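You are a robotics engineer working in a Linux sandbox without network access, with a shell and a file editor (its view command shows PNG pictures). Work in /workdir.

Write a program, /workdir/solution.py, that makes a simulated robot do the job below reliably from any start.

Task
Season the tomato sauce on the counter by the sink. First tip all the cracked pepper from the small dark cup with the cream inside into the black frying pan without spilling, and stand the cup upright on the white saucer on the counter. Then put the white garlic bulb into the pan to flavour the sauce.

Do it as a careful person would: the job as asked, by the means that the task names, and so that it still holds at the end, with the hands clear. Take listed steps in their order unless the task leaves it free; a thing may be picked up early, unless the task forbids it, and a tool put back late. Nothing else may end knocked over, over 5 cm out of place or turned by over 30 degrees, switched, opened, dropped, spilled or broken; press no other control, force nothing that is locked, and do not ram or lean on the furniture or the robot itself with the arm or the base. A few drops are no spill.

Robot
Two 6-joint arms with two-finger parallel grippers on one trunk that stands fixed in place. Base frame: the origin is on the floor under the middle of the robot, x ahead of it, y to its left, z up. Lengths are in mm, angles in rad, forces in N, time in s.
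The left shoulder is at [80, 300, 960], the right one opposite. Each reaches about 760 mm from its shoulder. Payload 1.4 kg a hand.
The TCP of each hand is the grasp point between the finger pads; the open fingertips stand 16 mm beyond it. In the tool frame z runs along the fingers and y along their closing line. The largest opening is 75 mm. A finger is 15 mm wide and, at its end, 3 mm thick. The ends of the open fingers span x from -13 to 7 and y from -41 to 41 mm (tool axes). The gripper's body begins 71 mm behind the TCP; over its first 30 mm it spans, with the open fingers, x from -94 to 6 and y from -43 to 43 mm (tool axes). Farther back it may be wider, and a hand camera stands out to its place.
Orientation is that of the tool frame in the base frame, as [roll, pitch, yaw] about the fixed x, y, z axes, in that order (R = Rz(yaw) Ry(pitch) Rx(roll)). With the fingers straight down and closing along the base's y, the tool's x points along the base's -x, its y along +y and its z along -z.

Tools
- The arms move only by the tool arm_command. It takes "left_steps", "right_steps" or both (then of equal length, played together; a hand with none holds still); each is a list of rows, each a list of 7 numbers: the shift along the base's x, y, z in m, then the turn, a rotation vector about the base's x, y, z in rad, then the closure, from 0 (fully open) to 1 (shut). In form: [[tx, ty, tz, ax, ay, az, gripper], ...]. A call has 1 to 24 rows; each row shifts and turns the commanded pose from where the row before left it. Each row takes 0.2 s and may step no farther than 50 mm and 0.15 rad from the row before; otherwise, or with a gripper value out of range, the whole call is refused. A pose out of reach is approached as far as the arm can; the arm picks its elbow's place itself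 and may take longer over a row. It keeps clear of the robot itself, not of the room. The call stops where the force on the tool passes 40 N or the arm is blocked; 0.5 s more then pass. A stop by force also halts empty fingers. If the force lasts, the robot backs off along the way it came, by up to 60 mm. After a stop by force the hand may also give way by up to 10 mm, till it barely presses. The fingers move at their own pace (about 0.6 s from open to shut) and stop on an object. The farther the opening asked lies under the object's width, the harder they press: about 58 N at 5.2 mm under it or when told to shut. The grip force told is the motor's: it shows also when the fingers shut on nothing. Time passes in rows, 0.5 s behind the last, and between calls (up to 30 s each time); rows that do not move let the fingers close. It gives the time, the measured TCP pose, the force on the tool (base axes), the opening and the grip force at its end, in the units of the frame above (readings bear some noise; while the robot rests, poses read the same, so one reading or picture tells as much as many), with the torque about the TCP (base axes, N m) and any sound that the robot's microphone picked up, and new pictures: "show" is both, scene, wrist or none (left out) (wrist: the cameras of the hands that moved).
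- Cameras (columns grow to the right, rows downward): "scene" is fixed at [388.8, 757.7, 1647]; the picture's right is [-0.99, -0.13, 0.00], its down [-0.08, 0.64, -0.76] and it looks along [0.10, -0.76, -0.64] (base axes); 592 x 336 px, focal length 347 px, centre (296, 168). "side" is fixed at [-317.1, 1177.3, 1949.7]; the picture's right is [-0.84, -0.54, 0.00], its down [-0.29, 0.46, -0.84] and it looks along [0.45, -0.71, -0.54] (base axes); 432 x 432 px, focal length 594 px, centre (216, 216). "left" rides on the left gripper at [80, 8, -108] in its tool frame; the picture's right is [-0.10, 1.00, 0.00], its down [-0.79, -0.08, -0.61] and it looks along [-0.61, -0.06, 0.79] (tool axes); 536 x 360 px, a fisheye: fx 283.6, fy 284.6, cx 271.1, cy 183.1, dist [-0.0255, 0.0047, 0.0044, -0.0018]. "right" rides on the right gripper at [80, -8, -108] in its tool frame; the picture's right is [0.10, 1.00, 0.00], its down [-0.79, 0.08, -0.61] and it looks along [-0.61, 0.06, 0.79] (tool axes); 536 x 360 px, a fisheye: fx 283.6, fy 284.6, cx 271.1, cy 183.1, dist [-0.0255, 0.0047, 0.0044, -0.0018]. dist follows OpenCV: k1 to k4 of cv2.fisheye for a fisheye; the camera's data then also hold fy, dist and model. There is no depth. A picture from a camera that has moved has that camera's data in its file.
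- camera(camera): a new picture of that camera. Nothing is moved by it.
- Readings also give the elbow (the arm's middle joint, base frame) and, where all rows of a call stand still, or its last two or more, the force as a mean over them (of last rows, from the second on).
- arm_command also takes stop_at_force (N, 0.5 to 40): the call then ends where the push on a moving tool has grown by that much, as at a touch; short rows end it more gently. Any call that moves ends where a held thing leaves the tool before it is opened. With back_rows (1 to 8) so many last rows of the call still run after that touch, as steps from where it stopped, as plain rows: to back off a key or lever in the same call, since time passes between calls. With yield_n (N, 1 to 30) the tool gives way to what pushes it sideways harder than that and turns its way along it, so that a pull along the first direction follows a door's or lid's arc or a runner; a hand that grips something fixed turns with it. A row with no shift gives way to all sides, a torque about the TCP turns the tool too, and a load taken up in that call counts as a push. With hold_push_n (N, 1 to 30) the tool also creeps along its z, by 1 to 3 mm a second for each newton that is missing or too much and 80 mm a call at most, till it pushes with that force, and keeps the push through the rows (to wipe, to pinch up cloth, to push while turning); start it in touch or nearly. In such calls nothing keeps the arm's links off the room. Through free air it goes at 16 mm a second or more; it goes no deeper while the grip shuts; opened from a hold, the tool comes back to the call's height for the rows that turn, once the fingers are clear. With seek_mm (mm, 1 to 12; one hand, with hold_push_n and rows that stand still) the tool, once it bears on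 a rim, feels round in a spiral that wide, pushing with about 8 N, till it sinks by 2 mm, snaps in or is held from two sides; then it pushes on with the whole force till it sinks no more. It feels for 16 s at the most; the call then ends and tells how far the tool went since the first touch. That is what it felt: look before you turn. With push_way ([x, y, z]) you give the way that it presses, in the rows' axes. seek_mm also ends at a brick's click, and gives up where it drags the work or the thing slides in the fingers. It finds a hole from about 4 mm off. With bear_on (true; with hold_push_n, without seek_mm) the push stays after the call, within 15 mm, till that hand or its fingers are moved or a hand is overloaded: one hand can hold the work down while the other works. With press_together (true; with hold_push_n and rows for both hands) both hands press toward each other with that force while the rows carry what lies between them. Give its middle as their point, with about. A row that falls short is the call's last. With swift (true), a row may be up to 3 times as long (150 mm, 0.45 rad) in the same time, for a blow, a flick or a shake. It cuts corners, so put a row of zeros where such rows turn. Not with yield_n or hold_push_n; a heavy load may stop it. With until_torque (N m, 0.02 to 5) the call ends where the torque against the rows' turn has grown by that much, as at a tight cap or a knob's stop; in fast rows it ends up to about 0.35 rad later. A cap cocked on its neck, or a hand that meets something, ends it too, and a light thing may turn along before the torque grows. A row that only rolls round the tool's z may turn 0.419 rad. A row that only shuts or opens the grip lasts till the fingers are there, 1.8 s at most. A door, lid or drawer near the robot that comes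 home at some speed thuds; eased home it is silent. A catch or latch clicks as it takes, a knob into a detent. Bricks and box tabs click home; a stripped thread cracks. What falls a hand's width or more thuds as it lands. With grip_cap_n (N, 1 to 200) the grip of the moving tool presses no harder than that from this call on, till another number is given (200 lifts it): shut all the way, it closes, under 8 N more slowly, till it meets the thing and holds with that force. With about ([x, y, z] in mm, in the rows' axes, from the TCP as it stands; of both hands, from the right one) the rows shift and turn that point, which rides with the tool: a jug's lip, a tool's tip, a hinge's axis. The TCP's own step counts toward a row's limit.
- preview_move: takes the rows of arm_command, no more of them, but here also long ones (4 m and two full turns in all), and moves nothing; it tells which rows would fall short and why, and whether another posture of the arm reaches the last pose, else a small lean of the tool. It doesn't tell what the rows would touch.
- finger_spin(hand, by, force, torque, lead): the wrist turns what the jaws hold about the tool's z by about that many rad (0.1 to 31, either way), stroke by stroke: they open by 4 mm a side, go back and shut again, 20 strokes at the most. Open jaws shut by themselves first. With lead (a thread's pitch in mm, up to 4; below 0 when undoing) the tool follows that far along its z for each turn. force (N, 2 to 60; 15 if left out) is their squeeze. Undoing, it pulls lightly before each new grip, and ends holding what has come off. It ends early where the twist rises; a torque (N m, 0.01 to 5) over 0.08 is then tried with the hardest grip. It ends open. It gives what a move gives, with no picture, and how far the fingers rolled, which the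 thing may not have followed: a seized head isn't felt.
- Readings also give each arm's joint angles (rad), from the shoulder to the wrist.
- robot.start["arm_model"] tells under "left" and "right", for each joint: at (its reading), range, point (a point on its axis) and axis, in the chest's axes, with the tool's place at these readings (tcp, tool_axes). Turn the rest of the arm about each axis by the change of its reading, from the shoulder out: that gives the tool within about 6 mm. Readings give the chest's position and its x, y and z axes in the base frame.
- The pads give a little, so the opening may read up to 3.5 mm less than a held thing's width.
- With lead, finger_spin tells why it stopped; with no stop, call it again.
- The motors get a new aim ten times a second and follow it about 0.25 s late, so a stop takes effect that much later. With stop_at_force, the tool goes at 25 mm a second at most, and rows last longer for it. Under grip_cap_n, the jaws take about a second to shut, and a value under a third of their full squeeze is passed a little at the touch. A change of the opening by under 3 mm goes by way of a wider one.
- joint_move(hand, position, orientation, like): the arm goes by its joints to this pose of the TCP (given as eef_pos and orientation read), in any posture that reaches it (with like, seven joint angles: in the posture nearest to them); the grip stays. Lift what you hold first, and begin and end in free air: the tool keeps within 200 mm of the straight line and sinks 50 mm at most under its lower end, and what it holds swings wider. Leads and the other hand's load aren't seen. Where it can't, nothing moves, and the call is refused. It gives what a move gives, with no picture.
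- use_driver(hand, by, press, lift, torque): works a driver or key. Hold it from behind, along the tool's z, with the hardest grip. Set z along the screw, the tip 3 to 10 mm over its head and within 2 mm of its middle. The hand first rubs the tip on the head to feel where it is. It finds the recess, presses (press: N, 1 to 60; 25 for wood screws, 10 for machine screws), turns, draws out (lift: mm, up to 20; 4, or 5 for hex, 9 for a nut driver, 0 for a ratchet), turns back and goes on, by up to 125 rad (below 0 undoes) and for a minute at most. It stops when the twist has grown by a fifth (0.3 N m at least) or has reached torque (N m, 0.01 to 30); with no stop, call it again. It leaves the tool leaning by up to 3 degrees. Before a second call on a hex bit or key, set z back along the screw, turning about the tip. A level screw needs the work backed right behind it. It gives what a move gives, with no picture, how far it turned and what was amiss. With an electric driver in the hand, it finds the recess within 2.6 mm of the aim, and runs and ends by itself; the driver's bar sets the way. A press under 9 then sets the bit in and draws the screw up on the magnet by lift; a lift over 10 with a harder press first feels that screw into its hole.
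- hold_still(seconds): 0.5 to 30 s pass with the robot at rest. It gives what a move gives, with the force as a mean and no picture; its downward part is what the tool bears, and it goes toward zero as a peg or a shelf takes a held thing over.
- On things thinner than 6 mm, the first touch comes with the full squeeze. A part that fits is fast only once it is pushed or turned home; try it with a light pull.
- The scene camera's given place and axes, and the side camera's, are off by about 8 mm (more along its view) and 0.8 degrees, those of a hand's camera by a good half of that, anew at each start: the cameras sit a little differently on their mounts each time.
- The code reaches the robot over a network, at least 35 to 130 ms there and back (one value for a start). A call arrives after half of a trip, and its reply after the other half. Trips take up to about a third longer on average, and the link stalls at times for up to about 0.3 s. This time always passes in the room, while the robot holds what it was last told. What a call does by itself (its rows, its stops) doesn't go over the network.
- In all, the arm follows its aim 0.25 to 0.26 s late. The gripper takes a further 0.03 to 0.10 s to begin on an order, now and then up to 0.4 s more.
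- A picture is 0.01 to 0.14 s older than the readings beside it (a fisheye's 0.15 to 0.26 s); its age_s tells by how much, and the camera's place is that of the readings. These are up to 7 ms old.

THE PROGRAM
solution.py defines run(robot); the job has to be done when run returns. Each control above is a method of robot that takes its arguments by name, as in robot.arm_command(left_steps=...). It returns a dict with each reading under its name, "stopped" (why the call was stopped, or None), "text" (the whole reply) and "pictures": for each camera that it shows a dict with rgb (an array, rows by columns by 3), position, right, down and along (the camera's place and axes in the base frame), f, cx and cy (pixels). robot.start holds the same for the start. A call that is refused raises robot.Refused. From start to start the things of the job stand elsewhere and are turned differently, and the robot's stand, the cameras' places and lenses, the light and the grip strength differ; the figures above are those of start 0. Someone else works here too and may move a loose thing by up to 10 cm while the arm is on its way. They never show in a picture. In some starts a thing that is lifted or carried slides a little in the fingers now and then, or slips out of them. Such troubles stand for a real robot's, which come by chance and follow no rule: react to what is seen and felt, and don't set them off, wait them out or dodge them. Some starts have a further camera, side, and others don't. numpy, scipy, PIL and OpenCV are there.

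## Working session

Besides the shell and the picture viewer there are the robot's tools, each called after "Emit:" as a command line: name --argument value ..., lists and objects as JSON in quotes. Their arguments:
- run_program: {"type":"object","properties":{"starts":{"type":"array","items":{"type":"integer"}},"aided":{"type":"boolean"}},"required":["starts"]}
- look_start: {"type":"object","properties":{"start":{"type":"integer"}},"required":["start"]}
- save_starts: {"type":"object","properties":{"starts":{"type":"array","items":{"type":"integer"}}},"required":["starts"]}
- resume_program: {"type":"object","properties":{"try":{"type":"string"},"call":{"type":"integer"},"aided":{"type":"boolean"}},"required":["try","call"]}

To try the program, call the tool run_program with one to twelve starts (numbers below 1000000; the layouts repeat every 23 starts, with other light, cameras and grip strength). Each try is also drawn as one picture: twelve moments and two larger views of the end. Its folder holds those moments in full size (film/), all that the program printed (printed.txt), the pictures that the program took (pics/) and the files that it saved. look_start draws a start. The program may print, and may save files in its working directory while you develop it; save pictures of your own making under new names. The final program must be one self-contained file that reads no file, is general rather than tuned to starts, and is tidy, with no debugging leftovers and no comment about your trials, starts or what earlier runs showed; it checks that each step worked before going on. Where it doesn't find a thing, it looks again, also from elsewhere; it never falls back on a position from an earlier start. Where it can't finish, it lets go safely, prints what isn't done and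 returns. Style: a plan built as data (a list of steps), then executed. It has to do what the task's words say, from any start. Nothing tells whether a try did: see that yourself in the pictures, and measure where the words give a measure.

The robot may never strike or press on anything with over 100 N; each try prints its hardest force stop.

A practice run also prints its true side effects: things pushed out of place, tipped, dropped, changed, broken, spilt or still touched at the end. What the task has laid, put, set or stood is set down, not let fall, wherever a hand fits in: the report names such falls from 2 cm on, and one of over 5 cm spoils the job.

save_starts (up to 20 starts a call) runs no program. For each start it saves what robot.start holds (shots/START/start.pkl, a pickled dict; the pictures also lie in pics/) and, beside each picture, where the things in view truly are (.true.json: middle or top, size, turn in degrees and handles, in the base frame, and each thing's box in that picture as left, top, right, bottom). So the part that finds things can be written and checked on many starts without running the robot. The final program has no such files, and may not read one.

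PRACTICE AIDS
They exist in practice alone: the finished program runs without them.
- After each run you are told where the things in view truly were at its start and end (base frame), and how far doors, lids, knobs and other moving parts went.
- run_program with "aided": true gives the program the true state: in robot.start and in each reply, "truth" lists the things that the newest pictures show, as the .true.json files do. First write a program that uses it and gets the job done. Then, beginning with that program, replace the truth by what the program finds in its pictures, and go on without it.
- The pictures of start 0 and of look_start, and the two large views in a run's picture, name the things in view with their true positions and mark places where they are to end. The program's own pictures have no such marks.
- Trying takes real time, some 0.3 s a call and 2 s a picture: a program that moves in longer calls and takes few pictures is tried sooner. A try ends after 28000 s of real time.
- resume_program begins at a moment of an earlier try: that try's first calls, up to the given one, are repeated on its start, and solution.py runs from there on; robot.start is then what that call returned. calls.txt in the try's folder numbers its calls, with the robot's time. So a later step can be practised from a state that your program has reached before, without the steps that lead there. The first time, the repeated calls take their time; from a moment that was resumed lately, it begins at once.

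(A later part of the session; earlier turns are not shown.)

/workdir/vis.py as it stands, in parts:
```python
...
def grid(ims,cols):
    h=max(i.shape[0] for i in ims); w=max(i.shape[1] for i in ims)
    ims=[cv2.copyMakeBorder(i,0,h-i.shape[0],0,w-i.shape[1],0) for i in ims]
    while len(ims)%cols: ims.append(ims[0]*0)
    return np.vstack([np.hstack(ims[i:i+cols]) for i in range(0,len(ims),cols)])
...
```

```bash
cd /workdir && cat src/d_clear.py src/e_job.py src/z_stage1.py
```

```text
# ---------------------------------------------------------------- choosing poses

def hand_spheres(gap):
    """The fingers, gripper body, wrist and hand camera as spheres (x, y, z, radius) in the tool frame."""
    half = gap / 2
    finger = [(3, half, 12, 4), (-9, half, 12, 4), (1, half + 3, -8, 6), (-14, half + 3, -8, 6),
              (-1, half + 7, -28, 8), (-24, half + 7, -28, 8), (-4, half + 12, -55, 11),
              (-40, half + 12, -55, 11), (-84, half + 12, -62, 11), (-84, 33, -90, 11), (-4, 33, -90, 11)]
    body = [(-44, 0, -130, 35), (-44, 0, -180, 38), (-105, 0, -170, 38), (-44, 0, -240, 45),
            (20, 0, -128, 9), (45, 0, -124, 9), (66, 0, -120, 9), (87, 0, -117, 22)]
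    return np.array(finger + [(x, -y, z, r) for x, y, z, r in finger] + body, float)


def off_disc(points, centre, radius, height):
    """Distance of points from an upright cylinder that stands on the counter."""
    out = np.hypot(*(points - centre)[:, :2].T) - radius
    over = points[:, 2] - COUNTER - height
    return np.hypot(np.maximum(out, 0), np.maximum(over, 0)) + np.minimum(np.maximum(out, over), 0)


def off_pan_wall(points, centre):
    """Distance of points from the pan's sloping wall and the space under it."""
    out = np.hypot(*(points - centre)[:, :2].T)
    slope = unit(np.array([PAN_RADIUS - SAUCE_RADIUS, PAN_HEIGHT - PAN_FLOOR]))
    inward = (SAUCE_RADIUS - out) * slope[1] + (points[:, 2] - COUNTER - PAN_FLOOR) * slope[0]
    return np.maximum(off_disc(points, centre, PAN_RADIUS, PAN_HEIGHT), inward)


def clearance(tcp, axes, gap, places):
    """How far the hand stays from the things around it, and its camera from the counter."""
    spheres = hand_spheres(gap)
    points, radii = tcp + spheres[:, :3] @ axes.T, spheres[:, 3]
    distances = {
        "pan": lambda place: off_pan_wall(points, place),
        "saucer": lambda place: off_disc(points, place, SAUCER_RADIUS, SAUCER_HEIGHT),
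        "sponge": lambda place: off_disc(points, place, SPONGE_RADIUS, SPONGE_HEIGHT),
        "cup": lambda place: off_disc(points, place, CUP_RADIUS, place[2] - COUNTER),
        "wall": lambda place: points[:, 1] - place[1] - 10.0,
    }
    gaps = [(distances[name](place) - radii).min() for name, place in places.items() if name in distances]
    return min(gaps + [points[-1, 2] - radii[-1] - COUNTER])


Reach = namedtuple("Reach", "tcp axes hover cost")


def best_reach(arm, options, gap, places, enough=20.0):
    """The option that the arm can take with the most room, less its own cost."""
    def merit(option):
        return min(clearance(option.tcp, option.axes, gap, places), enough) - option.cost

    for option in sorted(options, key=merit, reverse=True):
        if arm.reaches(option.tcp, option.axes) and arm.reaches(option.hover, option.axes):
            return option
    raise Setback(f"the {arm.hand} hand cannot reach there")


def cup_pinches(arm, rim):
    """Pinches on the left side of the cup's wall, the pads lying along its slope."""
    for swing in np.arange(-0.75, 0.76, 0.15):
        heading = arm.heading_to(rim) + swing
        tcp = rim + CUP_WALL_RADIUS * ahead(heading + np.pi / 2) + 4.0 * ahead(heading) - PINCH_DEPTH * UP
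        hover = tcp + 75.0 * UP - 35.0 * ahead(heading)
        for lean in np.arange(0.62, 1.2, 0.04):
            cost = 8.0 * abs(swing) + 20.0 * abs(lean - 0.78)
            yield Reach(tcp, tool_axes(heading, lean, -CUP_WALL_SLOPE), hover, cost)


def garlic_grasps(arm, bulb):
    for swing in np.arange(-1.2, 1.21, 0.15):
        heading = arm.heading_to(bulb) + swing
        tcp = bulb + 1.0 * UP - 2.0 * ahead(heading)
        hover = tcp + 70.0 * UP - 22.0 * ahead(heading - swing)
        for lean in np.arange(0.1, 0.95, 0.05):
            yield Reach(tcp, tool_axes(heading, lean), hover, 12.0 * swing ** 2 + 15.0 * abs(lean - 0.4))


def garlic_drops(arm, pan):
    """Ways to set the bulb down in the sauce, as near to its middle as the hand has room."""
    outward = arm.heading_to(pan)
    for short in (0.0, 15.0, 30.0, 45.0, 60.0, 75.0):
        tcp = at_height(pan, PAN_FLOOR + GARLIC_WAIST) - short * ahead(outward)
        hover = tcp + 85.0 * UP - 25.0 * ahead(outward)
        for lean in np.arange(0.1, 0.95, 0.05):
            yield Reach(tcp, tool_axes(outward, lean), hover, 0.2 * short + 10.0 * abs(lean - np.arccos(-arm.axes[2, 2])))


Hold = namedtuple("Hold", "rim axis")


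def pouring_path(arm, hold, pan):
    """Poses that tip the cup away from the pinch, from upright to past level, its lip over the pan's middle."""
    spheres = hand_spheres(arm.gap)
    away = np.array([0.0, -1.0, 0.0])
    floor = COUNTER + PAN_HEIGHT + CARRY_CLEARANCE

    def posture(free):
        joints = arm.zero.copy()
        joints[arm.free] = free
        return arm.forward(joints)

    def misfit(free, tilt, before, stiffness):
        tcp, axes, pivots, _ = posture(free)
        rim, axis = tcp + axes @ hold.rim, axes @ hold.axis
        downhill = unit(axis[2] * axis - UP + 0.02 * axes @ away)
        lip = rim + CUP_RADIUS * downhill
        heel = rim - CUP_HEIGHT * axis + CUP_FOOT_RADIUS * downhill
        lows = np.r_[tcp[2] + spheres[:, :3] @ axes[2] - spheres[:, 3], pivots[4:, 2] - 40.0, lip[2], heel[2]]
        return np.r_[600.0 * (np.arccos(np.clip(axis[2], -1, 1)) - tilt),
                     (0.1 + 0.6 * min(1.0, tilt / 0.9) ** 2) * (lip - pan)[:2],
                     0.25 * (lip[2] - floor),
                     3.0 * np.minimum(lows - floor, 0.0),
                     25.0 * (axes.T @ downhill - away),
                     stiffness * (free - before)]

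    bounds = arm.low[arm.free] + 0.06, arm.high[arm.free] - 0.06
    free = np.array([-arm.heading_to(pan) - 0.1, 0.8, 1.7, -1.2, 0.9, -1.8])
    path = []
    for tilt in np.linspace(POUR_TILT, 0.1, 14):
        free = least_squares(misfit, free, bounds=bounds, args=(tilt, free, 40.0 if path else 3.0), max_nfev=40).x
        path.append(posture(free)[:2])
    return path[::-1]


# ---------------------------------------------------------------- the job

SAG = 12.0 * UP
LOOKOUTS = {
    "left": [((340, 250, 1090), -0.2, 0.45), ((440, 200, 1100), -0.3, 0.7), ((300, 280, 1060), 0.1, 0.25)],
    "right": [((340, -220, 1090), 0.15, 0.4), ((430, -180, 1090), 0.0, 0.6), ((290, -220, 1050), 0.0, 0.2)],
}


class Job:
    def __init__(self, robot):
        self.robot = robot
        self.left, self.right = Arm(robot, "left"), Arm(robot, "right")
        self.places = {}
        self.hold = None

    def others(self, *names):
        return {name: place for name, place in self.places.items() if name not in names}

    def to_lookout(self, arm, index=0):
        tcp, heading, lean = LOOKOUTS[arm.hand][index]
        arm.rise_to(COUNTER + 120.0, pace=35.0)
        arm.go(np.array(tcp, float), tool_axes(heading, lean), rest=2)

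    def survey(self):
        self.to_lookout(self.left)
        self.to_lookout(self.right)
        self.look(self.left, "cup", "saucer", "sponge")
        self.look(self.right, "pan", "garlic", "wall")
        self.robot.camera(camera="scene")

    def close_in(self, arm, name, grasps, gap):
        """Hover by the thing until it is seen where it was expected, then go down to it."""
        arm.set_gap(gap)
        for _ in range(5):
            expected = self.places[name]
            reach = best_reach(arm, grasps(arm, expected), gap, self.others(name))
            arm.go(reach.hover, reach.axes, rest=2)
            self.look(arm, name)
            moved = self.places[name] - expected
            if np.linalg.norm(moved) < 20.0:
                break
        else:
            raise Setback(f"the {name} is not seen twice in one place")
        tcp = reach.tcp + moved
        arm.follow([(tcp + 45.0 * UP + 0.3 * (reach.hover - reach.tcp) * [1, 1, 0], reach.axes), (tcp, reach.axes)], pace=15.0)
        arm.settle(tcp)
        self.robot.camera(camera=arm.hand)
        return reach

    def pick_cup(self):
        arm = self.left
        self.close_in(arm, "cup", cup_pinches, PINCH_GAP)
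        arm.grip(0.0)
        if not 2.0 < arm.gap < 18.0:
            raise Setback("the fingers missed the cup's wall")
        arm.loaded = True
        self.hold = Hold(arm.axes.T @ (self.places["cup"] - arm.tcp), arm.axes.T @ UP)
        level = COUNTER + PAN_HEIGHT + CARRY_CLEARANCE + CUP_HEIGHT - PINCH_DEPTH
        back = -40.0 * ahead(arm.heading_to(arm.tcp))
        arm.follow([(arm.aim + 35.0 * UP + 0.2 * back, arm.aim_axes), (at_height(arm.aim + back, level - COUNTER) + SAG, arm.aim_axes)], pace=18.0, rest=1)
        arm.rise_to(level)
        self.robot.camera(camera="left")

    def pour(self):
        arm = self.left
        self.look(self.right, "pan")
        path = [(tcp + SAG, axes) for tcp, axes in pouring_path(arm, self.hold, self.places["pan"])]
        arm.go(*path[0], pace=25.0, turn_pace=0.08)
        self.robot.camera(camera="left")
        self.look(self.right, "pan")
        arm.follow(path[1:], pace=20.0, turn_pace=0.09, rest=6)
        self.robot.camera(camera="left")
        arm.follow(path[-2::-1])

    def stand_cup(self):
        arm = self.left
        axis = arm.aim_axes @ self.hold.axis
        level = Rotation.align_vectors([UP], [axis])[0].as_matrix() @ arm.aim_axes
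        heading = arm.heading_to(self.places["saucer"])
        axes = turn((heading - np.arctan2(level[1, 2], level[0, 2])) * UP) @ level
        view = at_height(self.places["saucer"], 170.0) - 70.0 * ahead(heading) - 40.0 * ahead(heading + np.pi / 2)
        arm.go(view, axes, rest=2)
        self.look(arm, "saucer")
        tcp = at_height(self.places["saucer"], SAUCER_WELL + CUP_HEIGHT) - axes @ self.hold.rim
        arm.go(tcp + 45.0 * UP, axes, pace=25.0, rest=1)
        self.look(arm, "saucer")
        tcp = at_height(self.places["saucer"], SAUCER_WELL + CUP_HEIGHT) - axes @ self.hold.rim
        self.lower(arm, tcp, axes)
        arm.grip(PINCH_GAP - 8.0)
        arm.follow([(arm.tcp + 50.0 * UP - 10.0 * ahead(heading), axes), (arm.tcp + 80.0 * UP - 30.0 * ahead(heading), axes)], pace=18.0, rest=2)
        self.look(arm, "cup")
        arm.go(at_height(self.places["cup"], 130.0), tool_axes(heading, 0.25), rest=2)
        self.look(arm, "cup")
        self.to_lookout(arm)
        self.look(arm, "cup")

    def lower(self, arm, tcp, axes):
        """Bring the held thing down towards `tcp` until it stops sinking."""
        arm.go(tcp + 18.0 * UP, axes, pace=15.0)
        stalled = 0
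        for _ in range(12):
            before = arm.tcp[2]
            arm.shift(np.r_[0.5 * (tcp - arm.tcp)[:2], -5.0])
            stalled = stalled + 1 if before - arm.tcp[2] < 1.8 else 0
            if stalled >= 2:
                return
        raise Setback("nothing was felt under the held thing")

    def pick_garlic(self):
        arm = self.right
        self.to_lookout(arm)
        self.look(arm, "garlic", "pan")
        reach = self.close_in(arm, "garlic", garlic_grasps, FULL_GAP)
        arm.grip(0.0)
        if not 30.0 < arm.gap < 66.0:
            raise Setback("the fingers missed the garlic")
        arm.loaded = True
        level = COUNTER + PAN_HEIGHT + CARRY_CLEARANCE + GARLIC_WAIST
        arm.shift(reach.hover - reach.tcp + 25.0 * UP, pace=20.0)
        arm.rise_to(level)
        self.robot.camera(camera="right")

    def add_garlic(self):
        arm = self.right
        reach = best_reach(arm, garlic_drops(arm, self.places["pan"]), FULL_GAP, self.others())
        arm.go(reach.hover + 0.5 * SAG, reach.axes, pace=25.0, rest=1)
        self.look(arm, "pan")
        self.look(self.left, "pan")
        self.lower(arm, reach.tcp, reach.axes)
        arm.grip(FULL_GAP)
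        arm.go(reach.hover, reach.axes, pace=20.0, rest=2)
        self.look(arm, "garlic")
        self.to_lookout(arm)
        self.look(arm, "garlic")
        self.robot.camera(camera="scene")


import pickle
np.set_printoptions(precision=1,suppress=True,linewidth=170)
def look(self, arm, *names):
    r=self.robot.camera(camera=arm.hand); T=self.robot.T
    for n in names:
        if n=='cup': self.places[n]=np.array(T['pepper cup']['centre'])+[0,0,26]
        if n=='saucer': self.places[n]=np.array(T['saucer']['centre'])
        if n=='sponge' and n in T: self.places[n]=np.array(T['sponge']['centre'])
        if n=='pan': self.places[n]=np.array(T['frying pan']['centre'])-122*ahead(np.radians(T['frying pan']['yaw']))
        if n=='garlic': self.places[n]=np.array(T['garlic bulb']['centre'])-[0,0,5]
        if n=='wall' and 'sponge' in T: self.places[n]=np.array(T['sponge']['centre'])-[0,690,0]
Job.look=look
class Spy:
    def __init__(s,robot):
        s.r=robot; s.start=robot.start; s.Refused=robot.Refused; s.log=[robot.start]; s.T={}; s.note(robot.start)
    def note(s,r): s.T.update({t['name']:t for t in r.get('truth',[])})
    def arm_command(s,**k):
        r=s.r.arm_command(**k); s.note(r); s.log.append(dict(r,args=k,step=s.step)); return r
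    def camera(s,**k):
        r=s.r.camera(**k); s.note(r); s.log.append(dict(r,args=k,step=s.step)); return r
def run(robot):
    spy=Spy(robot); job=Job(spy)
    steps=['survey','pick_cup','pour','stand_cup','pick_garlic','add_garlic']; i=0; fails=0
    try:
        while i<len(steps) and fails<4:
            try: spy.step=steps[i]; getattr(job,steps[i])(); i+=1
            except Setback as e:
                print('SETBACK',steps[i],len(spy.log),e); fails+=1
                arm=job.left if i<4 else job.right; i=1 if i<4 else 4
                arm.grip(44 if i==1 else 75); job.to_lookout(arm); job.look(arm,'cup','garlic')
                if spy.T['pepper cup']['tilt']>20: print('TIPPED'); i=4
    finally: pickle.dump(spy.log,open('log.pkl','wb'))
```

```bash
cd /workdir && cat vis.py show.py fake.py; cat crop.py mont.py
```

```text
import numpy as np, cv2, pickle
def project(p,X):
    X=np.atleast_2d(X)-p['position']
    x,y,z=X@p['right'],X@p['down'],X@p['along']
    if 'dist' in p:
        r=np.hypot(x,y)+1e-9; t=np.arctan2(r,z); k=p['dist']
        s=t*(1+k[0]*t**2+k[1]*t**4+k[2]*t**6+k[3]*t**8)/r
        return np.c_[p['cx']+p['f']*x*s,p['cy']+p['fy']*y*s]
    return np.c_[p['cx']+p['f']*x/z,p['cy']+p['f']*y/z]
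def circ(c,r,n=48):
    a=np.linspace(0,2*np.pi,n,endpoint=False); return np.array(c)+r*np.c_[np.cos(a),np.sin(a),0*a]
def overlay(p,T,sc=1.5,g=0.7):
    im=cv2.resize(p['rgb'][...,::-1],None,fx=sc,fy=sc,interpolation=cv2.INTER_CUBIC)
    im=(255*(im/255.)**g).astype(np.uint8)
    P=[]
    if 'pepper cup' in T: c=T['pepper cup']['centre']; P.append(circ([c[0],c[1],c[2]+25],38.5))
    if 'saucer' in T: c=T['saucer']['centre']; P.append(circ([c[0],c[1],894],88))
    if 'garlic bulb' in T: c=T['garlic bulb']['centre']; P.append(circ([c[0],c[1],c[2]-6],28,16))
    if 'frying pan' in T: c=T['frying pan']['centre']; P.append(circ([c[0]-100,c[1]+70,885],110))
    for X in P:
        for u in project(p,X):
            if abs(u).max()<2000: cv2.circle(im,tuple(((u+.5)*sc-.5).round().astype(int)),1,(0,255,0),-1)
    return im
def grid(ims,cols):
    h=max(i.shape[0] for i in ims); w=max(i.shape[1] for i in ims)
    ims=[cv2.copyMakeBorder(i,0,h-i.shape[0],0,w-i.shape[1],0) for i in ims]
    while len(ims)%cols: ims.append(ims[0]*0)
    return np.vstack([np.hstack(ims[i:i+cols]) for i in range(0,len(ims),cols)])
if __name__=='__main__':
    import sys
    log=pickle.load(open(sys.argv[1]+'/log.pkl','rb')); cams=sys.argv[2].split(','); sc=float(sys.argv[3]); cols=int(sys.argv[4])
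    lo,hi=eval(sys.argv[5]) if len(sys.argv)>5 else (1,999)
    T={}; ims=[]
    for i,r in enumerate(log):
        T.update({t['name']:t for t in r.get('truth',[])})
        for c,p in r['pictures'].items():
            if c in cams and lo<=i<=hi:
                im=overlay(p,T if len(sys.argv)<7 else {},sc); cv2.putText(im,f'{i} {c}',(5,20),0,0.6,(0,255,255),2); ims.append(im)
    cv2.imwrite('v/a.png',grid(ims,cols))
def rays(p,uv):
    uv=np.atleast_2d(uv).astype(float); x=(uv[:,0]-p['cx'])/p['f']; y=(uv[:,1]-p['cy'])/p.get('fy',p['f'])
    if 'dist' in p:
        r=np.hypot(x,y)+1e-9; t=r.copy(); k=p['dist']
        for i in range(8): t=r/(1+k[0]*t**2+k[1]*t**4+k[2]*t**6+k[3]*t**8)
        x,y,z=x/r*np.sin(t),y/r*np.sin(t),np.cos(t)
    else: z=np.ones_like(x)
    d=np.outer(x,p['right'])+np.outer(y,p['down'])+np.outer(z,p['along']); return d/np.linalg.norm(d,axis=1)[:,None]
import pickle,sys,numpy as np
from scipy.spatial.transform import Rotation as Rot
np.set_printoptions(precision=1,suppress=True,linewidth=200)
log=pickle.load(open(sys.argv[1]+'/log.pkl','rb')); lo,hi=eval(sys.argv[2]); base=set(log[0])|{'args','step','taken'}
for i,r in enumerate(log):
    if not lo<=i<=hi or i==0: continue
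    k=list(r['args'])[0]; T={t['name']:t for t in r.get('truth',[])}
    if k=='camera': print(i,r['step'],'camera',r['args'][k]); continue
    h=k[:-6]; rows=np.array(r['args'][k]); t=T.get('pepper cup' if h=='left' else 'garlic bulb',{})
    ex={k:r[k] for k in r if k not in base and 'allow' not in k and 'mean' not in k}
    print(i,r['step'],h[0],len(rows),rows[:,:3].sum(0)*1000,r[h+'_eef_pos'],'F',r[h+'_ft_force'],'gap',r[h+'_finger_gap'],np.array(t.get('centre',[]),int),t.get('tilt'),ex or '')
# kinematic stand-in, to catch coding errors before a real try
import pickle,json,glob,sys,time,numpy as np
import solution as S
class Fake:
    class Refused(Exception): pass
    def __init__(s,n):
        s.start=pickle.load(open(f'shots/{n}/start.pkl','rb')); s.start['truth']=[t for f in glob.glob(f'shots/{n}/pics/*.true.json') for t in json.load(open(f))['things']]
        s.now=dict(s.start); s.arms={h:S.Arm(s,h) for h in('left','right')}; s.rows=0
    def camera(s,camera): return s.now
    def arm_command(s,**k):
        (key,rows),=k.items(); h=key[:-6]; a=s.arms[h]; s.now=dict(s.now)
        for r in rows:
            a.aim=a.aim+np.array(r[:3])*1000; a.aim_axes=S.turn(r[3:6])@a.aim_axes; s.rows+=1
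            q,_,_=a.nearest(a.aim,a.aim_axes,a.joints)
            if np.abs(q-a.joints).max()>0.3: print('jump',h,(q-a.joints).round(2))
            a.joints=q
        p=a.aim.copy()
        if r[6]==1 and s.now[h+'_finger_gap'] in(5,55): p[2]=max(p[2],922 if h=='left' else 898)
        s.now.update({h+'_eef_pos':p,h+'_orientation':S.Rotation.from_matrix(a.aim_axes).as_euler('xyz'),h+'_joint angles':a.joints,h+'_finger_gap':max(75*(1-r[6]),5 if h=='left' else 55)})
        return s.now
br=S.best_reach
def spy(arm,options,gap,places,**k):
    o=br(arm,options,gap,places,**k); z=o.axes[:,2]
    print('  ',o.tcp.round(),'sw %.0f lean %.0f clr %.0f cost %.0f'%(np.degrees(np.arctan2(z[1],z[0])-arm.heading_to(o.tcp)),np.degrees(np.arccos(-z[2])),S.clearance(o.tcp,o.axes,gap,places),o.cost),end=''); return o
S.best_reach=spy
for n in range(23):
    f=Fake(n); t=time.time(); print(n,end=''); S.run(f); print('',f.rows,round(time.time()-t,1))
import pickle,sys,numpy as np,cv2,json
name=sys.argv[1]; ss=eval(sys.argv[2]); cols=int(sys.argv[3])
ims=[]
for s in ss:
  d=pickle.load(open(f'shots/{s}/start.pkl','rb'))
  for cam in ['scene','side']:
    if cam not in d['pictures']: continue
    for t in json.load(open(f'shots/{s}/pics/000_{cam}.true.json'))['things']:
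        if t['name']==name and 'box' in t:
            b=t['box']; c=((b[0]+b[2])/2,(b[1]+b[3])/2); r=int(max(b[2]-b[0],b[3]-b[1])*0.7)+2
            im=cv2.getRectSubPix(d['pictures'][cam]['rgb'][...,::-1].copy(),(2*r,2*r),c)
            im=cv2.resize(im,(200,200),interpolation=cv2.INTER_CUBIC)
            im=(255*(im/255.)**0.6).astype(np.uint8)
            cv2.putText(im,f'{s}{cam}',(5,15),0,0.5,(0,255,255),1)
            ims.append(im)
while len(ims)%cols: ims.append(ims[0]*0)
cv2.imwrite(sys.argv[4],np.vstack([np.hstack(ims[i:i+cols]) for i in range(0,len(ims),cols)]))
import pickle,sys,numpy as np,cv2
cam=sys.argv[1]; ss=eval(sys.argv[2]); cols=int(sys.argv[3])
ims=[]
for s in ss:
    d=pickle.load(open(f'shots/{s}/start.pkl','rb'))
    im=d['pictures'][cam]['rgb'][...,::-1].copy()
    cv2.putText(im,str(s),(5,20),0,0.7,(0,255,255),2)
    ims.append(im)
while len(ims)%cols: ims.append(ims[0]*0)
cv2.imwrite(sys.argv[4],np.vstack([np.hstack(ims[i:i+cols]) for i in range(0,len(ims),cols)]))
```

```bash
cd /workdir && python show.py runs/006_start1 1,200 | cut -c1-200; python vis.py runs/006_start1 left,right 0.9 4 1,45 x
```

```text
1 survey l 3 [ -0.    0.  102.3] [391.7, 299.0, 987.6] F [8.5, 0.3, 1.1] gap 75.0 [660 208 895] 0 
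2 survey l 7 [-52.6 -49.8  95.1] [338.9, 250.2, 1088.4] F [1.4, 0.5, 1.6] gap 75.0 [660 208 895] 0 
3 survey r 4 [ -0.   -0.  110.3] [306.4, -302.8, 990.2] F [-1.4, 0.5, -2.6] gap 75.0 [ 570 -222  896] 0 
4 survey r 6 [32.9 82.4 95. ] [338.5, -219.2, 1086.2] F [0.9, -0.6, -1.7] gap 75.0 [ 570 -222  896] 0 
5 survey camera left
6 survey camera right
7 survey camera scene
8 pick_cup l 11 [ 294.5   -3.7 -107. ] [632.3, 243.9, 991.4] F [5.0, -0.9, 3.3] gap 44.0 [660 208 895] 0 
9 pick_cup camera left
10 pick_cup l 7 [ 34.6  -5.3 -75. ] [667.2, 241.3, 917.4] F [0.5, 0.2, 1.9] gap 44.0 [660 208 895] 0 
11 pick_cup l 1 [ 1.6 -0.3 -8. ] [668.9, 241.2, 907.3] F [-9.6, 0.3, 0.4] gap 44.0 [660 208 895] 0 
12 pick_cup camera left
13 pick_cup l 5 [0. 0. 0.] [671.2, 238.6, 912.3] F [2.8, -1.1, 3.5] gap 5.8 [663 202 898] 5 
14 pick_cup l 8 [-39.8   4.  107. ] [627.9, 243.3, 987.6] F [1.5, 0.2, -2.2] gap 5.8 [618 208 970] 6 
15 pick_cup l 1 [-0.   0.  12.4] [626.6, 243.4, 1009.0] F [-0.5, -1.1, -0.9] gap 5.8 [ 622  208 1007] 6 
16 pick_cup camera left
17 pour camera right
18 pour l 8 [ -61.7 -171.8   -3. ] [562.5, 75.4, 999.1] F [2.8, -0.5, -1.6] gap 5.8 [542  46 979] 12 
19 pour camera left
20 pour camera right
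21 pour l 24 [ 41.2 -88.4  22.4] [611.2, -15.2, 1013.1] F [2.7, -0.7, -2.8] gap 5.8 [612 -30 995] 81 
22 pour l 19 [-52.7   4.6  54.5] [561.5, -12.0, 1079.1] F [1.8, -0.1, -1.1] gap 5.8 [ 576  -23 1084] 128 
23 pour camera left
24 pour l 24 [ 28.2  72.7 -68.1] [581.6, 59.9, 1005.9] F [-4.2, 1.3, -5.7] gap 5.8 [561  32 984] 21 
25 pour l 2 [-16.7  11.1  -8.8] [566.8, 70.6, 1005.3] F [7.7, -2.7, 2.3] gap 5.8 [546  41 985] 13 
26 stand_cup l 9 [-132.6  151.7   23.6] [436.2, 224.8, 1036.0] F [6.6, -2.7, 2.6] gap 5.8 [ 434  189 1022] 5 
27 stand_cup camera left
28 stand_cup l 6 [ 79.1  65.4 -68.7] [505.1, 288.5, 961.2] F [-6.6, -2.0, -2.7] gap 5.8 [503 256 946] 6 
29 stand_cup camera left
30 stand_cup l 2 [  0.   0. -27.] [510.8, 288.9, 942.0] F [1.2, -0.8, 2.9] gap 5.8 [509 256 927] 6 
31 stand_cup l 1 [ 2.4  0.6 -5. ] [512.9, 289.4, 937.5] F [0.7, -1.0, 0.8] gap 5.8 [512 256 923] 6 
32 stand_cup l 1 [ 1.4  0.3 -5. ] [513.3, 290.1, 931.2] F [0.5, 0.0, 0.6] gap 5.8 [512 257 917] 6 
33 stand_cup l 1 [ 1.2 -0.  -5. ] [515.7, 290.1, 926.6] F [0.4, -0.4, 1.2] gap 5.8 [514 257 912] 6 
34 stand_cup l 1 [-0. -0. -5.] [518.2, 289.8, 925.6] F [0.5, -0.4, 1.7] gap 5.8 [517 256 911] 6 
35 stand_cup l 1 [-1.3  0.1 -5. ] [521.3, 289.6, 925.2] F [0.5, 0.3, 3.3] gap 5.8 [520 256 912] 6 
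36 stand_cup l 5 [0. 0. 0.] [521.4, 290.2, 924.9] F [0.2, -0.4, 2.6] gap 35.8 [521 258 909] 0 
37 stand_cup l 9 [-27.8   1.8  85.6] [489.3, 291.5, 997.0] F [-0.4, -1.2, -3.8] gap 35.8 [521 258 909] 0 
38 stand_cup camera left
39 stand_cup l 10 [ 29.4 -35.   -5. ] [520.2, 257.6, 1003.7] F [6.0, -0.7, 4.5] gap 35.8 [521 258 909] 0 
40 stand_cup camera left
41 stand_cup l 9 [-180.9   -8.    90.1] [339.9, 248.4, 1084.5] F [-0.7, 1.4, -4.4] gap 35.8 [521 258 909] 0 
42 stand_cup camera left
43 pick_garlic r 3 [-0. -0.  0.] [338.9, -218.8, 1088.2] F [0.6, -0.5, 0.2] gap 75.0 [ 570 -222  896] 0 
44 pick_garlic camera right
45 pick_garlic r 9 [ 206.8   -6.7 -128. ] [545.6, -227.8, 965.1] F [-7.0, -0.2, -3.3] gap 75.0 [ 570 -222  896] 0 
46 pick_garlic camera right
47 pick_garlic r 6 [ 21.7   3.3 -70. ] [568.5, -224.8, 898.9] F [4.6, 0.5, 2.4] gap 75.0 [ 570 -222  896] 0 
48 pick_garlic r 1 [ 0.   1.2 -5.9] [568.7, -224.1, 892.5] F [0.7, 0.6, 1.7] gap 75.0 [ 570 -222  896] 0 
49 pick_garlic camera right
50 pick_garlic r 5 [0. 0. 0.] [568.8, -223.8, 890.9] F [0.6, -0.5, 2.0] gap 53.2 [ 571 -224  896] 0 
51 pick_garlic r 5 [-21.7  -3.3  95. ] [545.4, -228.2, 966.8] F [-0.1, 1.2, -2.5] gap 53.2 [ 548 -226  971] 2 
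52 pick_garlic r 1 [-0.  -0.  16.2] [546.3, -227.7, 1000.1] F [-10.9, -1.4, -5.1] gap 53.2 [ 549 -226 1005] 0 
53 pick_garlic camera right
54 add_garlic r 9 [-31.4 172.9  -8.3] [516.3, -55.7, 990.6] F [-6.5, -2.9, -3.2] gap 53.2 [520 -59 994] 1 
55 add_garlic camera right
56 add_garlic camera left
57 add_garlic r 6 [ 22.   11.9 -73. ] [537.0, -42.5, 921.6] F [6.1, 3.5, 1.7] gap 53.2 [541 -47 924] 1 
58 add_garlic r 1 [ 0.2  0.9 -5. ] [537.3, -41.7, 916.3] F [1.1, 0.2, 0.9] gap 53.2 [541 -47 919] 1 
59 add_garlic r 1 [ 0.   0.5 -5. ] [537.1, -41.3, 910.7] F [1.4, 0.5, 1.0] gap 53.2 [541 -47 914] 1 
60 add_garlic r 1 [ 0.1  0.3 -5. ] [537.7, -40.7, 905.7] F [-5.8, -3.2, 0.6] gap 53.2 [542 -46 909] 1 
61 add_garlic r 1 [-0.2  0.  -5. ] [541.2, -38.7, 901.8] F [6.2, 4.2, 5.0] gap 53.2 [545 -44 905] 0 
62 add_garlic r 1 [-1.9 -1.  -5. ] [542.8, -38.3, 901.2] F [6.2, 3.7, 4.4] gap 53.5 [546 -43 904] 1 
63 add_garlic r 1 [-2.7 -1.2 -5. ] [542.7, -38.3, 900.9] F [6.0, 2.7, 5.3] gap 53.5 [546 -43 904] 2 
64 add_garlic r 5 [0. 0. 0.] [542.9, -39.0, 901.4] F [-3.6, -1.0, -0.8] gap 75.0 [544 -43 908] 8 {'right hand out of reach, approached as far as the arm can': "row 1 (row 1: the arm can't take that po
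65 add_garlic r 5 [0. 0. 0.] [542.9, -39.0, 901.5] F [-3.6, -1.0, -0.9] gap 75.0 [544 -43 908] 8 
66 add_garlic r 5 [-0.2 -0.1 93.4] [534.6, -43.1, 974.9] F [0.0, 0.2, -0.8] gap 75.0 [544 -43 908] 8 
67 add_garlic r 2 [-0.2 -0.1 19.9] [531.9, -44.8, 993.0] F [7.4, 3.8, 3.2] gap 75.0 [544 -43 908] 8 
68 add_garlic r 11 [-202.5 -180.8   75.3] [332.4, -221.5, 1076.9] F [2.1, -0.1, 3.5] gap 75.0 [544 -43 908] 8 
69 add_garlic camera right
70 pick_garlic r 3 [-0. -0. -0.] [332.4, -221.5, 1076.8] F [2.4, 1.5, 3.7] gap 75.0 [544 -43 908] 8 
71 pick_garlic camera right
72 pick_garlic r 12 [ 182.8  165.7 -116. ] [513.5, -57.9, 963.5] F [-5.2, -4.1, -2.6] gap 75.0 [544 -43 908] 8 
73 pick_garlic camera right
74 pick_garlic r 7 [ 19.5  10.3 -70. ] [532.1, -47.7, 895.7] F [6.7, 3.3, 3.8] gap 75.0 [544 -43 908] 8 
75 pick_garlic r 3 [8.5 3.2 7. ] [541.5, -43.9, 900.7] F [7.5, 3.3, 1.1] gap 75.0 [544 -43 908] 8 
76 pick_garlic r 2 [ 0.6 -0.1  2.8] [541.9, -43.4, 900.9] F [-0.2, 0.1, -0.6] gap 75.0 [544 -43 908] 8 
77 pick_garlic r 2 [ 0.3 -0.5  2.6] [541.3, -44.6, 900.7] F [-3.9, -2.5, -1.4] gap 75.0 [544 -43 908] 8 
78 pick_garlic camera right
79 pick_garlic r 5 [0. 0. 0.] [541.1, -44.1, 896.7] F [4.2, 2.5, 1.0] gap 53.0 [544 -47 905] 7 
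80 pick_garlic r 6 [-19.9 -10.6  94.6] [521.9, -54.8, 987.7] F [-2.3, -2.2, -2.5] gap 52.8 [524 -58 996] 12 
81 pick_garlic camera right
82 add_garlic r 3 [-16.3  -0.7 -22.1] [504.2, -57.5, 966.6] F [10.6, 4.8, 3.3] gap 52.8 [508 -62 975] 11 
83 add_garlic camera right
84 add_garlic camera left
85 add_garlic r 6 [ 22.   11.9 -73. ] [526.3, -44.7, 906.9] F [3.1, 1.0, 3.0] gap 52.8 [529 -49 916] 12 
86 add_garlic r 1 [ 5.5  2.  -5. ] [527.9, -43.7, 897.7] F [-9.4, -5.8, -1.2] gap 52.8 [531 -48 907] 11 
87 add_garlic r 2 [ 4.7  1.5 -5. ] [534.8, -42.0, 896.5] F [-7.0, -2.9, -0.3] gap 52.8 [537 -45 906] 12 
88 add_garlic r 1 [ 1.3  0.7 -5. ] [538.6, -40.2, 895.9] F [-6.8, -3.3, 0.5] gap 53.0 [541 -43 905] 12 
89 add_garlic r 5 [0. 0. 0.] [538.7, -39.8, 896.7] F [-0.9, -0.5, 0.5] gap 75.0 [538 -43 907] 9 
90 add_garlic r 7 [-33.5 -16.1  82. ] [506.0, -56.8, 956.6] F [0.4, 0.2, -1.8] gap 75.0 [537 -43 907] 9 
91 add_garlic camera right
92 add_garlic r 4 [-0.  -0.  38.4] [504.7, -57.5, 1009.6] F [-7.7, -4.4, -3.1] gap 75.0 [536 -42 907] 9 
93 add_garlic r 10 [-175.4 -167.4   68.6] [335.9, -220.6, 1075.9] F [1.6, 1.7, 3.1] gap 75.0 [536 -42 907] 9 
94 add_garlic camera right
95 add_garlic camera scene
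```

View /workdir/v/a.png

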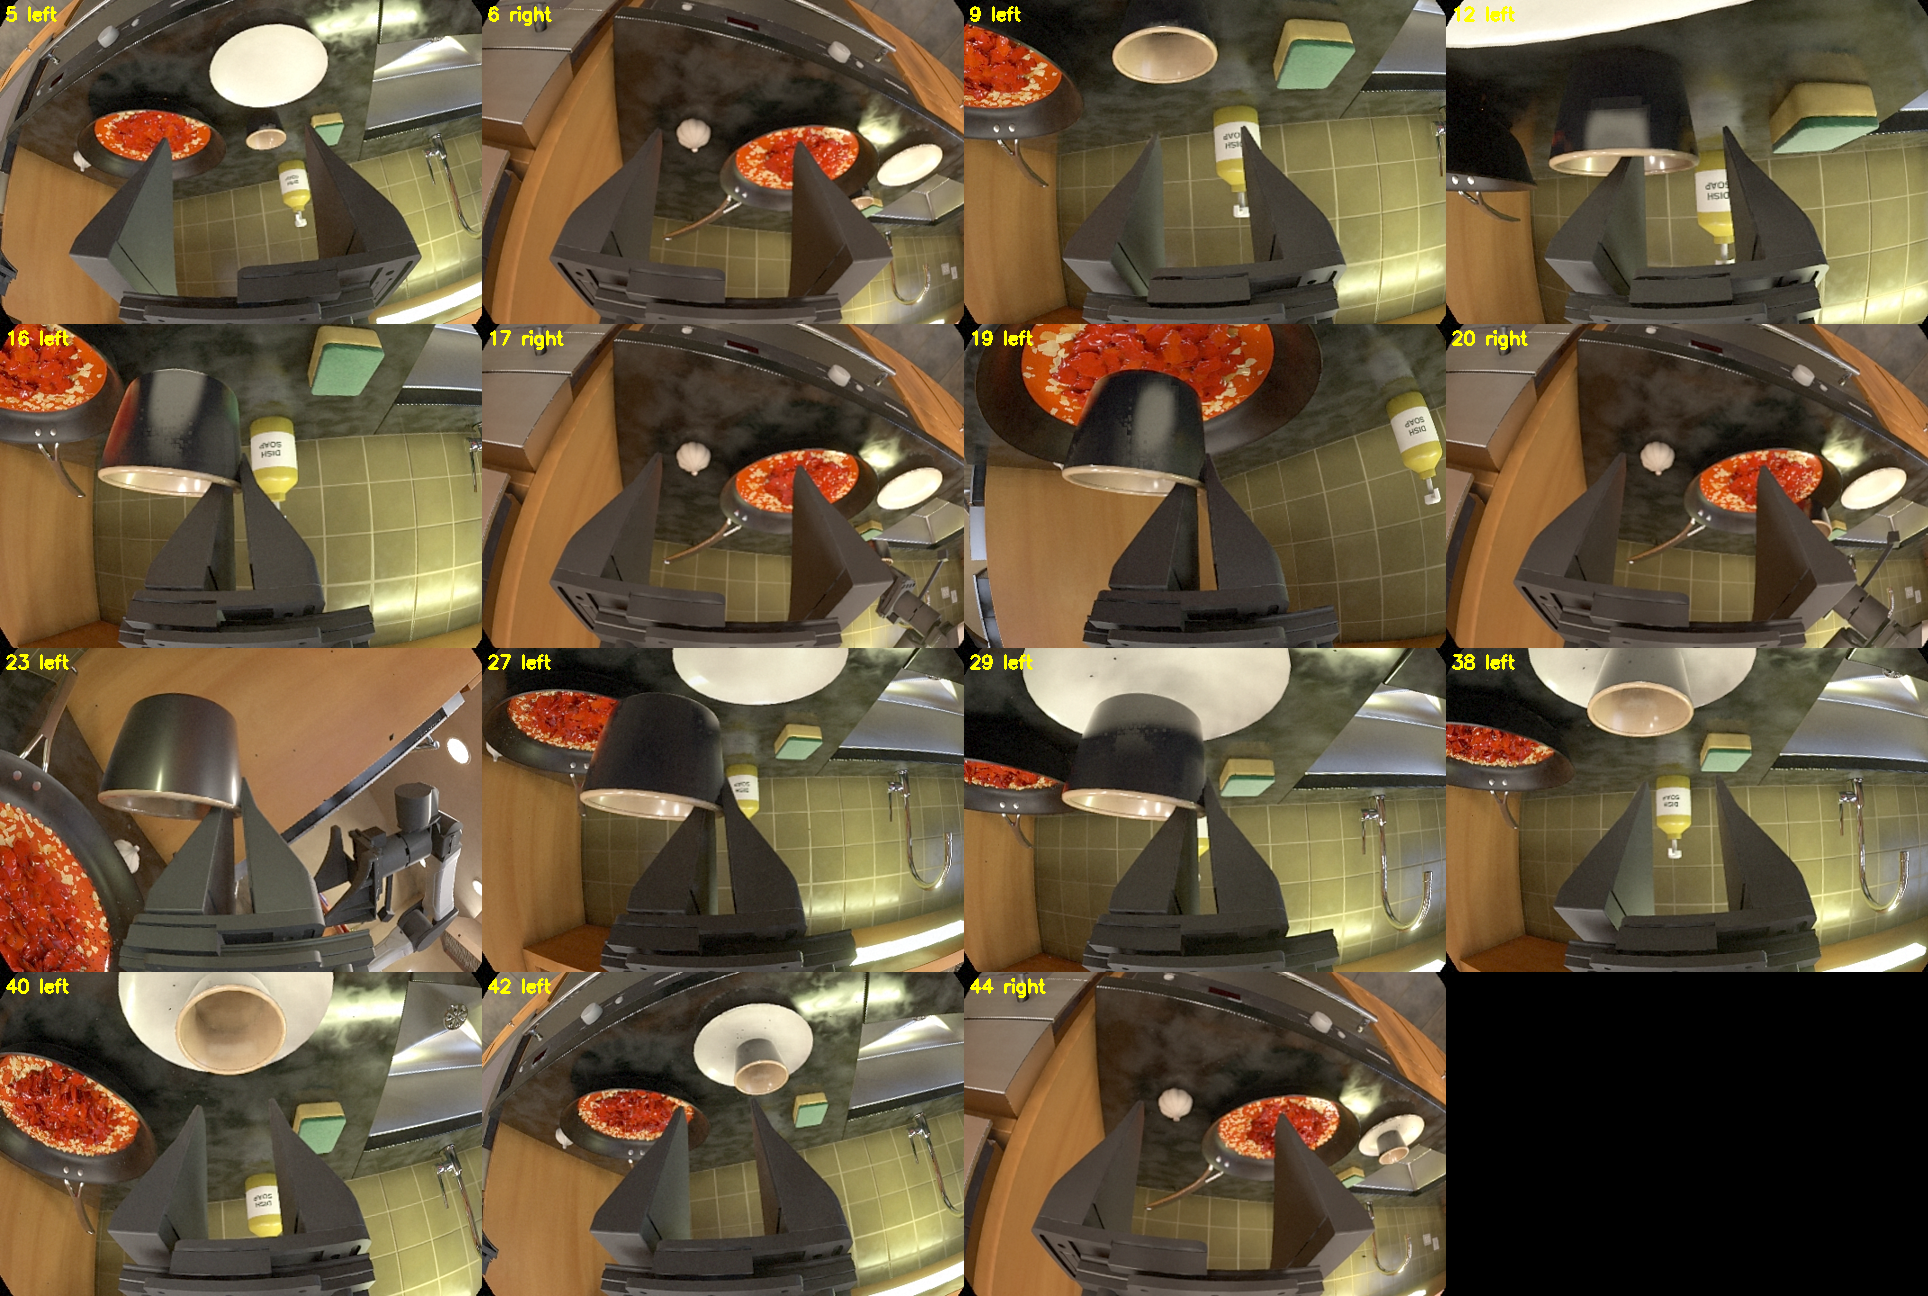

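```bash
cd /workdir && cat > pick.py <<'E'
import sys,pickle,cv2,numpy as np
from vis import grid
# pick.py scale cols run:idx[:x0,y0,x1,y1] ...
sc=float(sys.argv[1]); cols=int(sys.argv[2]); L={}; ims=[]
for a in sys.argv[3:]:
    f=a.split(':'); 
    if f[0] not in L: L[f[0]]=pickle.load(open(f'runs/{f[0]}/log.pkl','rb'))
    for i in f[1].split(','):
      for c,p in L[f[0]][int(i)]['pictures'].items():
        im=p['rgb'][...,::-1]
        if len(f)>2: x0,y0,x1,y1=eval(f[2]); im=im[y0:y1,x0:x1]
        im=cv2.resize(im,None,fx=sc,fy=sc,interpolation=cv2.INTER_CUBIC); cv2.putText(im,f'{f[0]} {i} {c}',(5,16),0,0.5,(0,255,255),1); ims.append(im)
cv2.imwrite('v/a.png',grid(ims,cols))
E
python pick.py 1.7 2 006_start1:23,27,29,38,40,42; cat runs/006_start1/printed.txt | tail -30; ls runs/006_start1
```

```text
SETBACK add_garlic 65 a pose was out of reach
calls.txt
film
film.png
log.pkl
pics
printed.txt
solution.py
```

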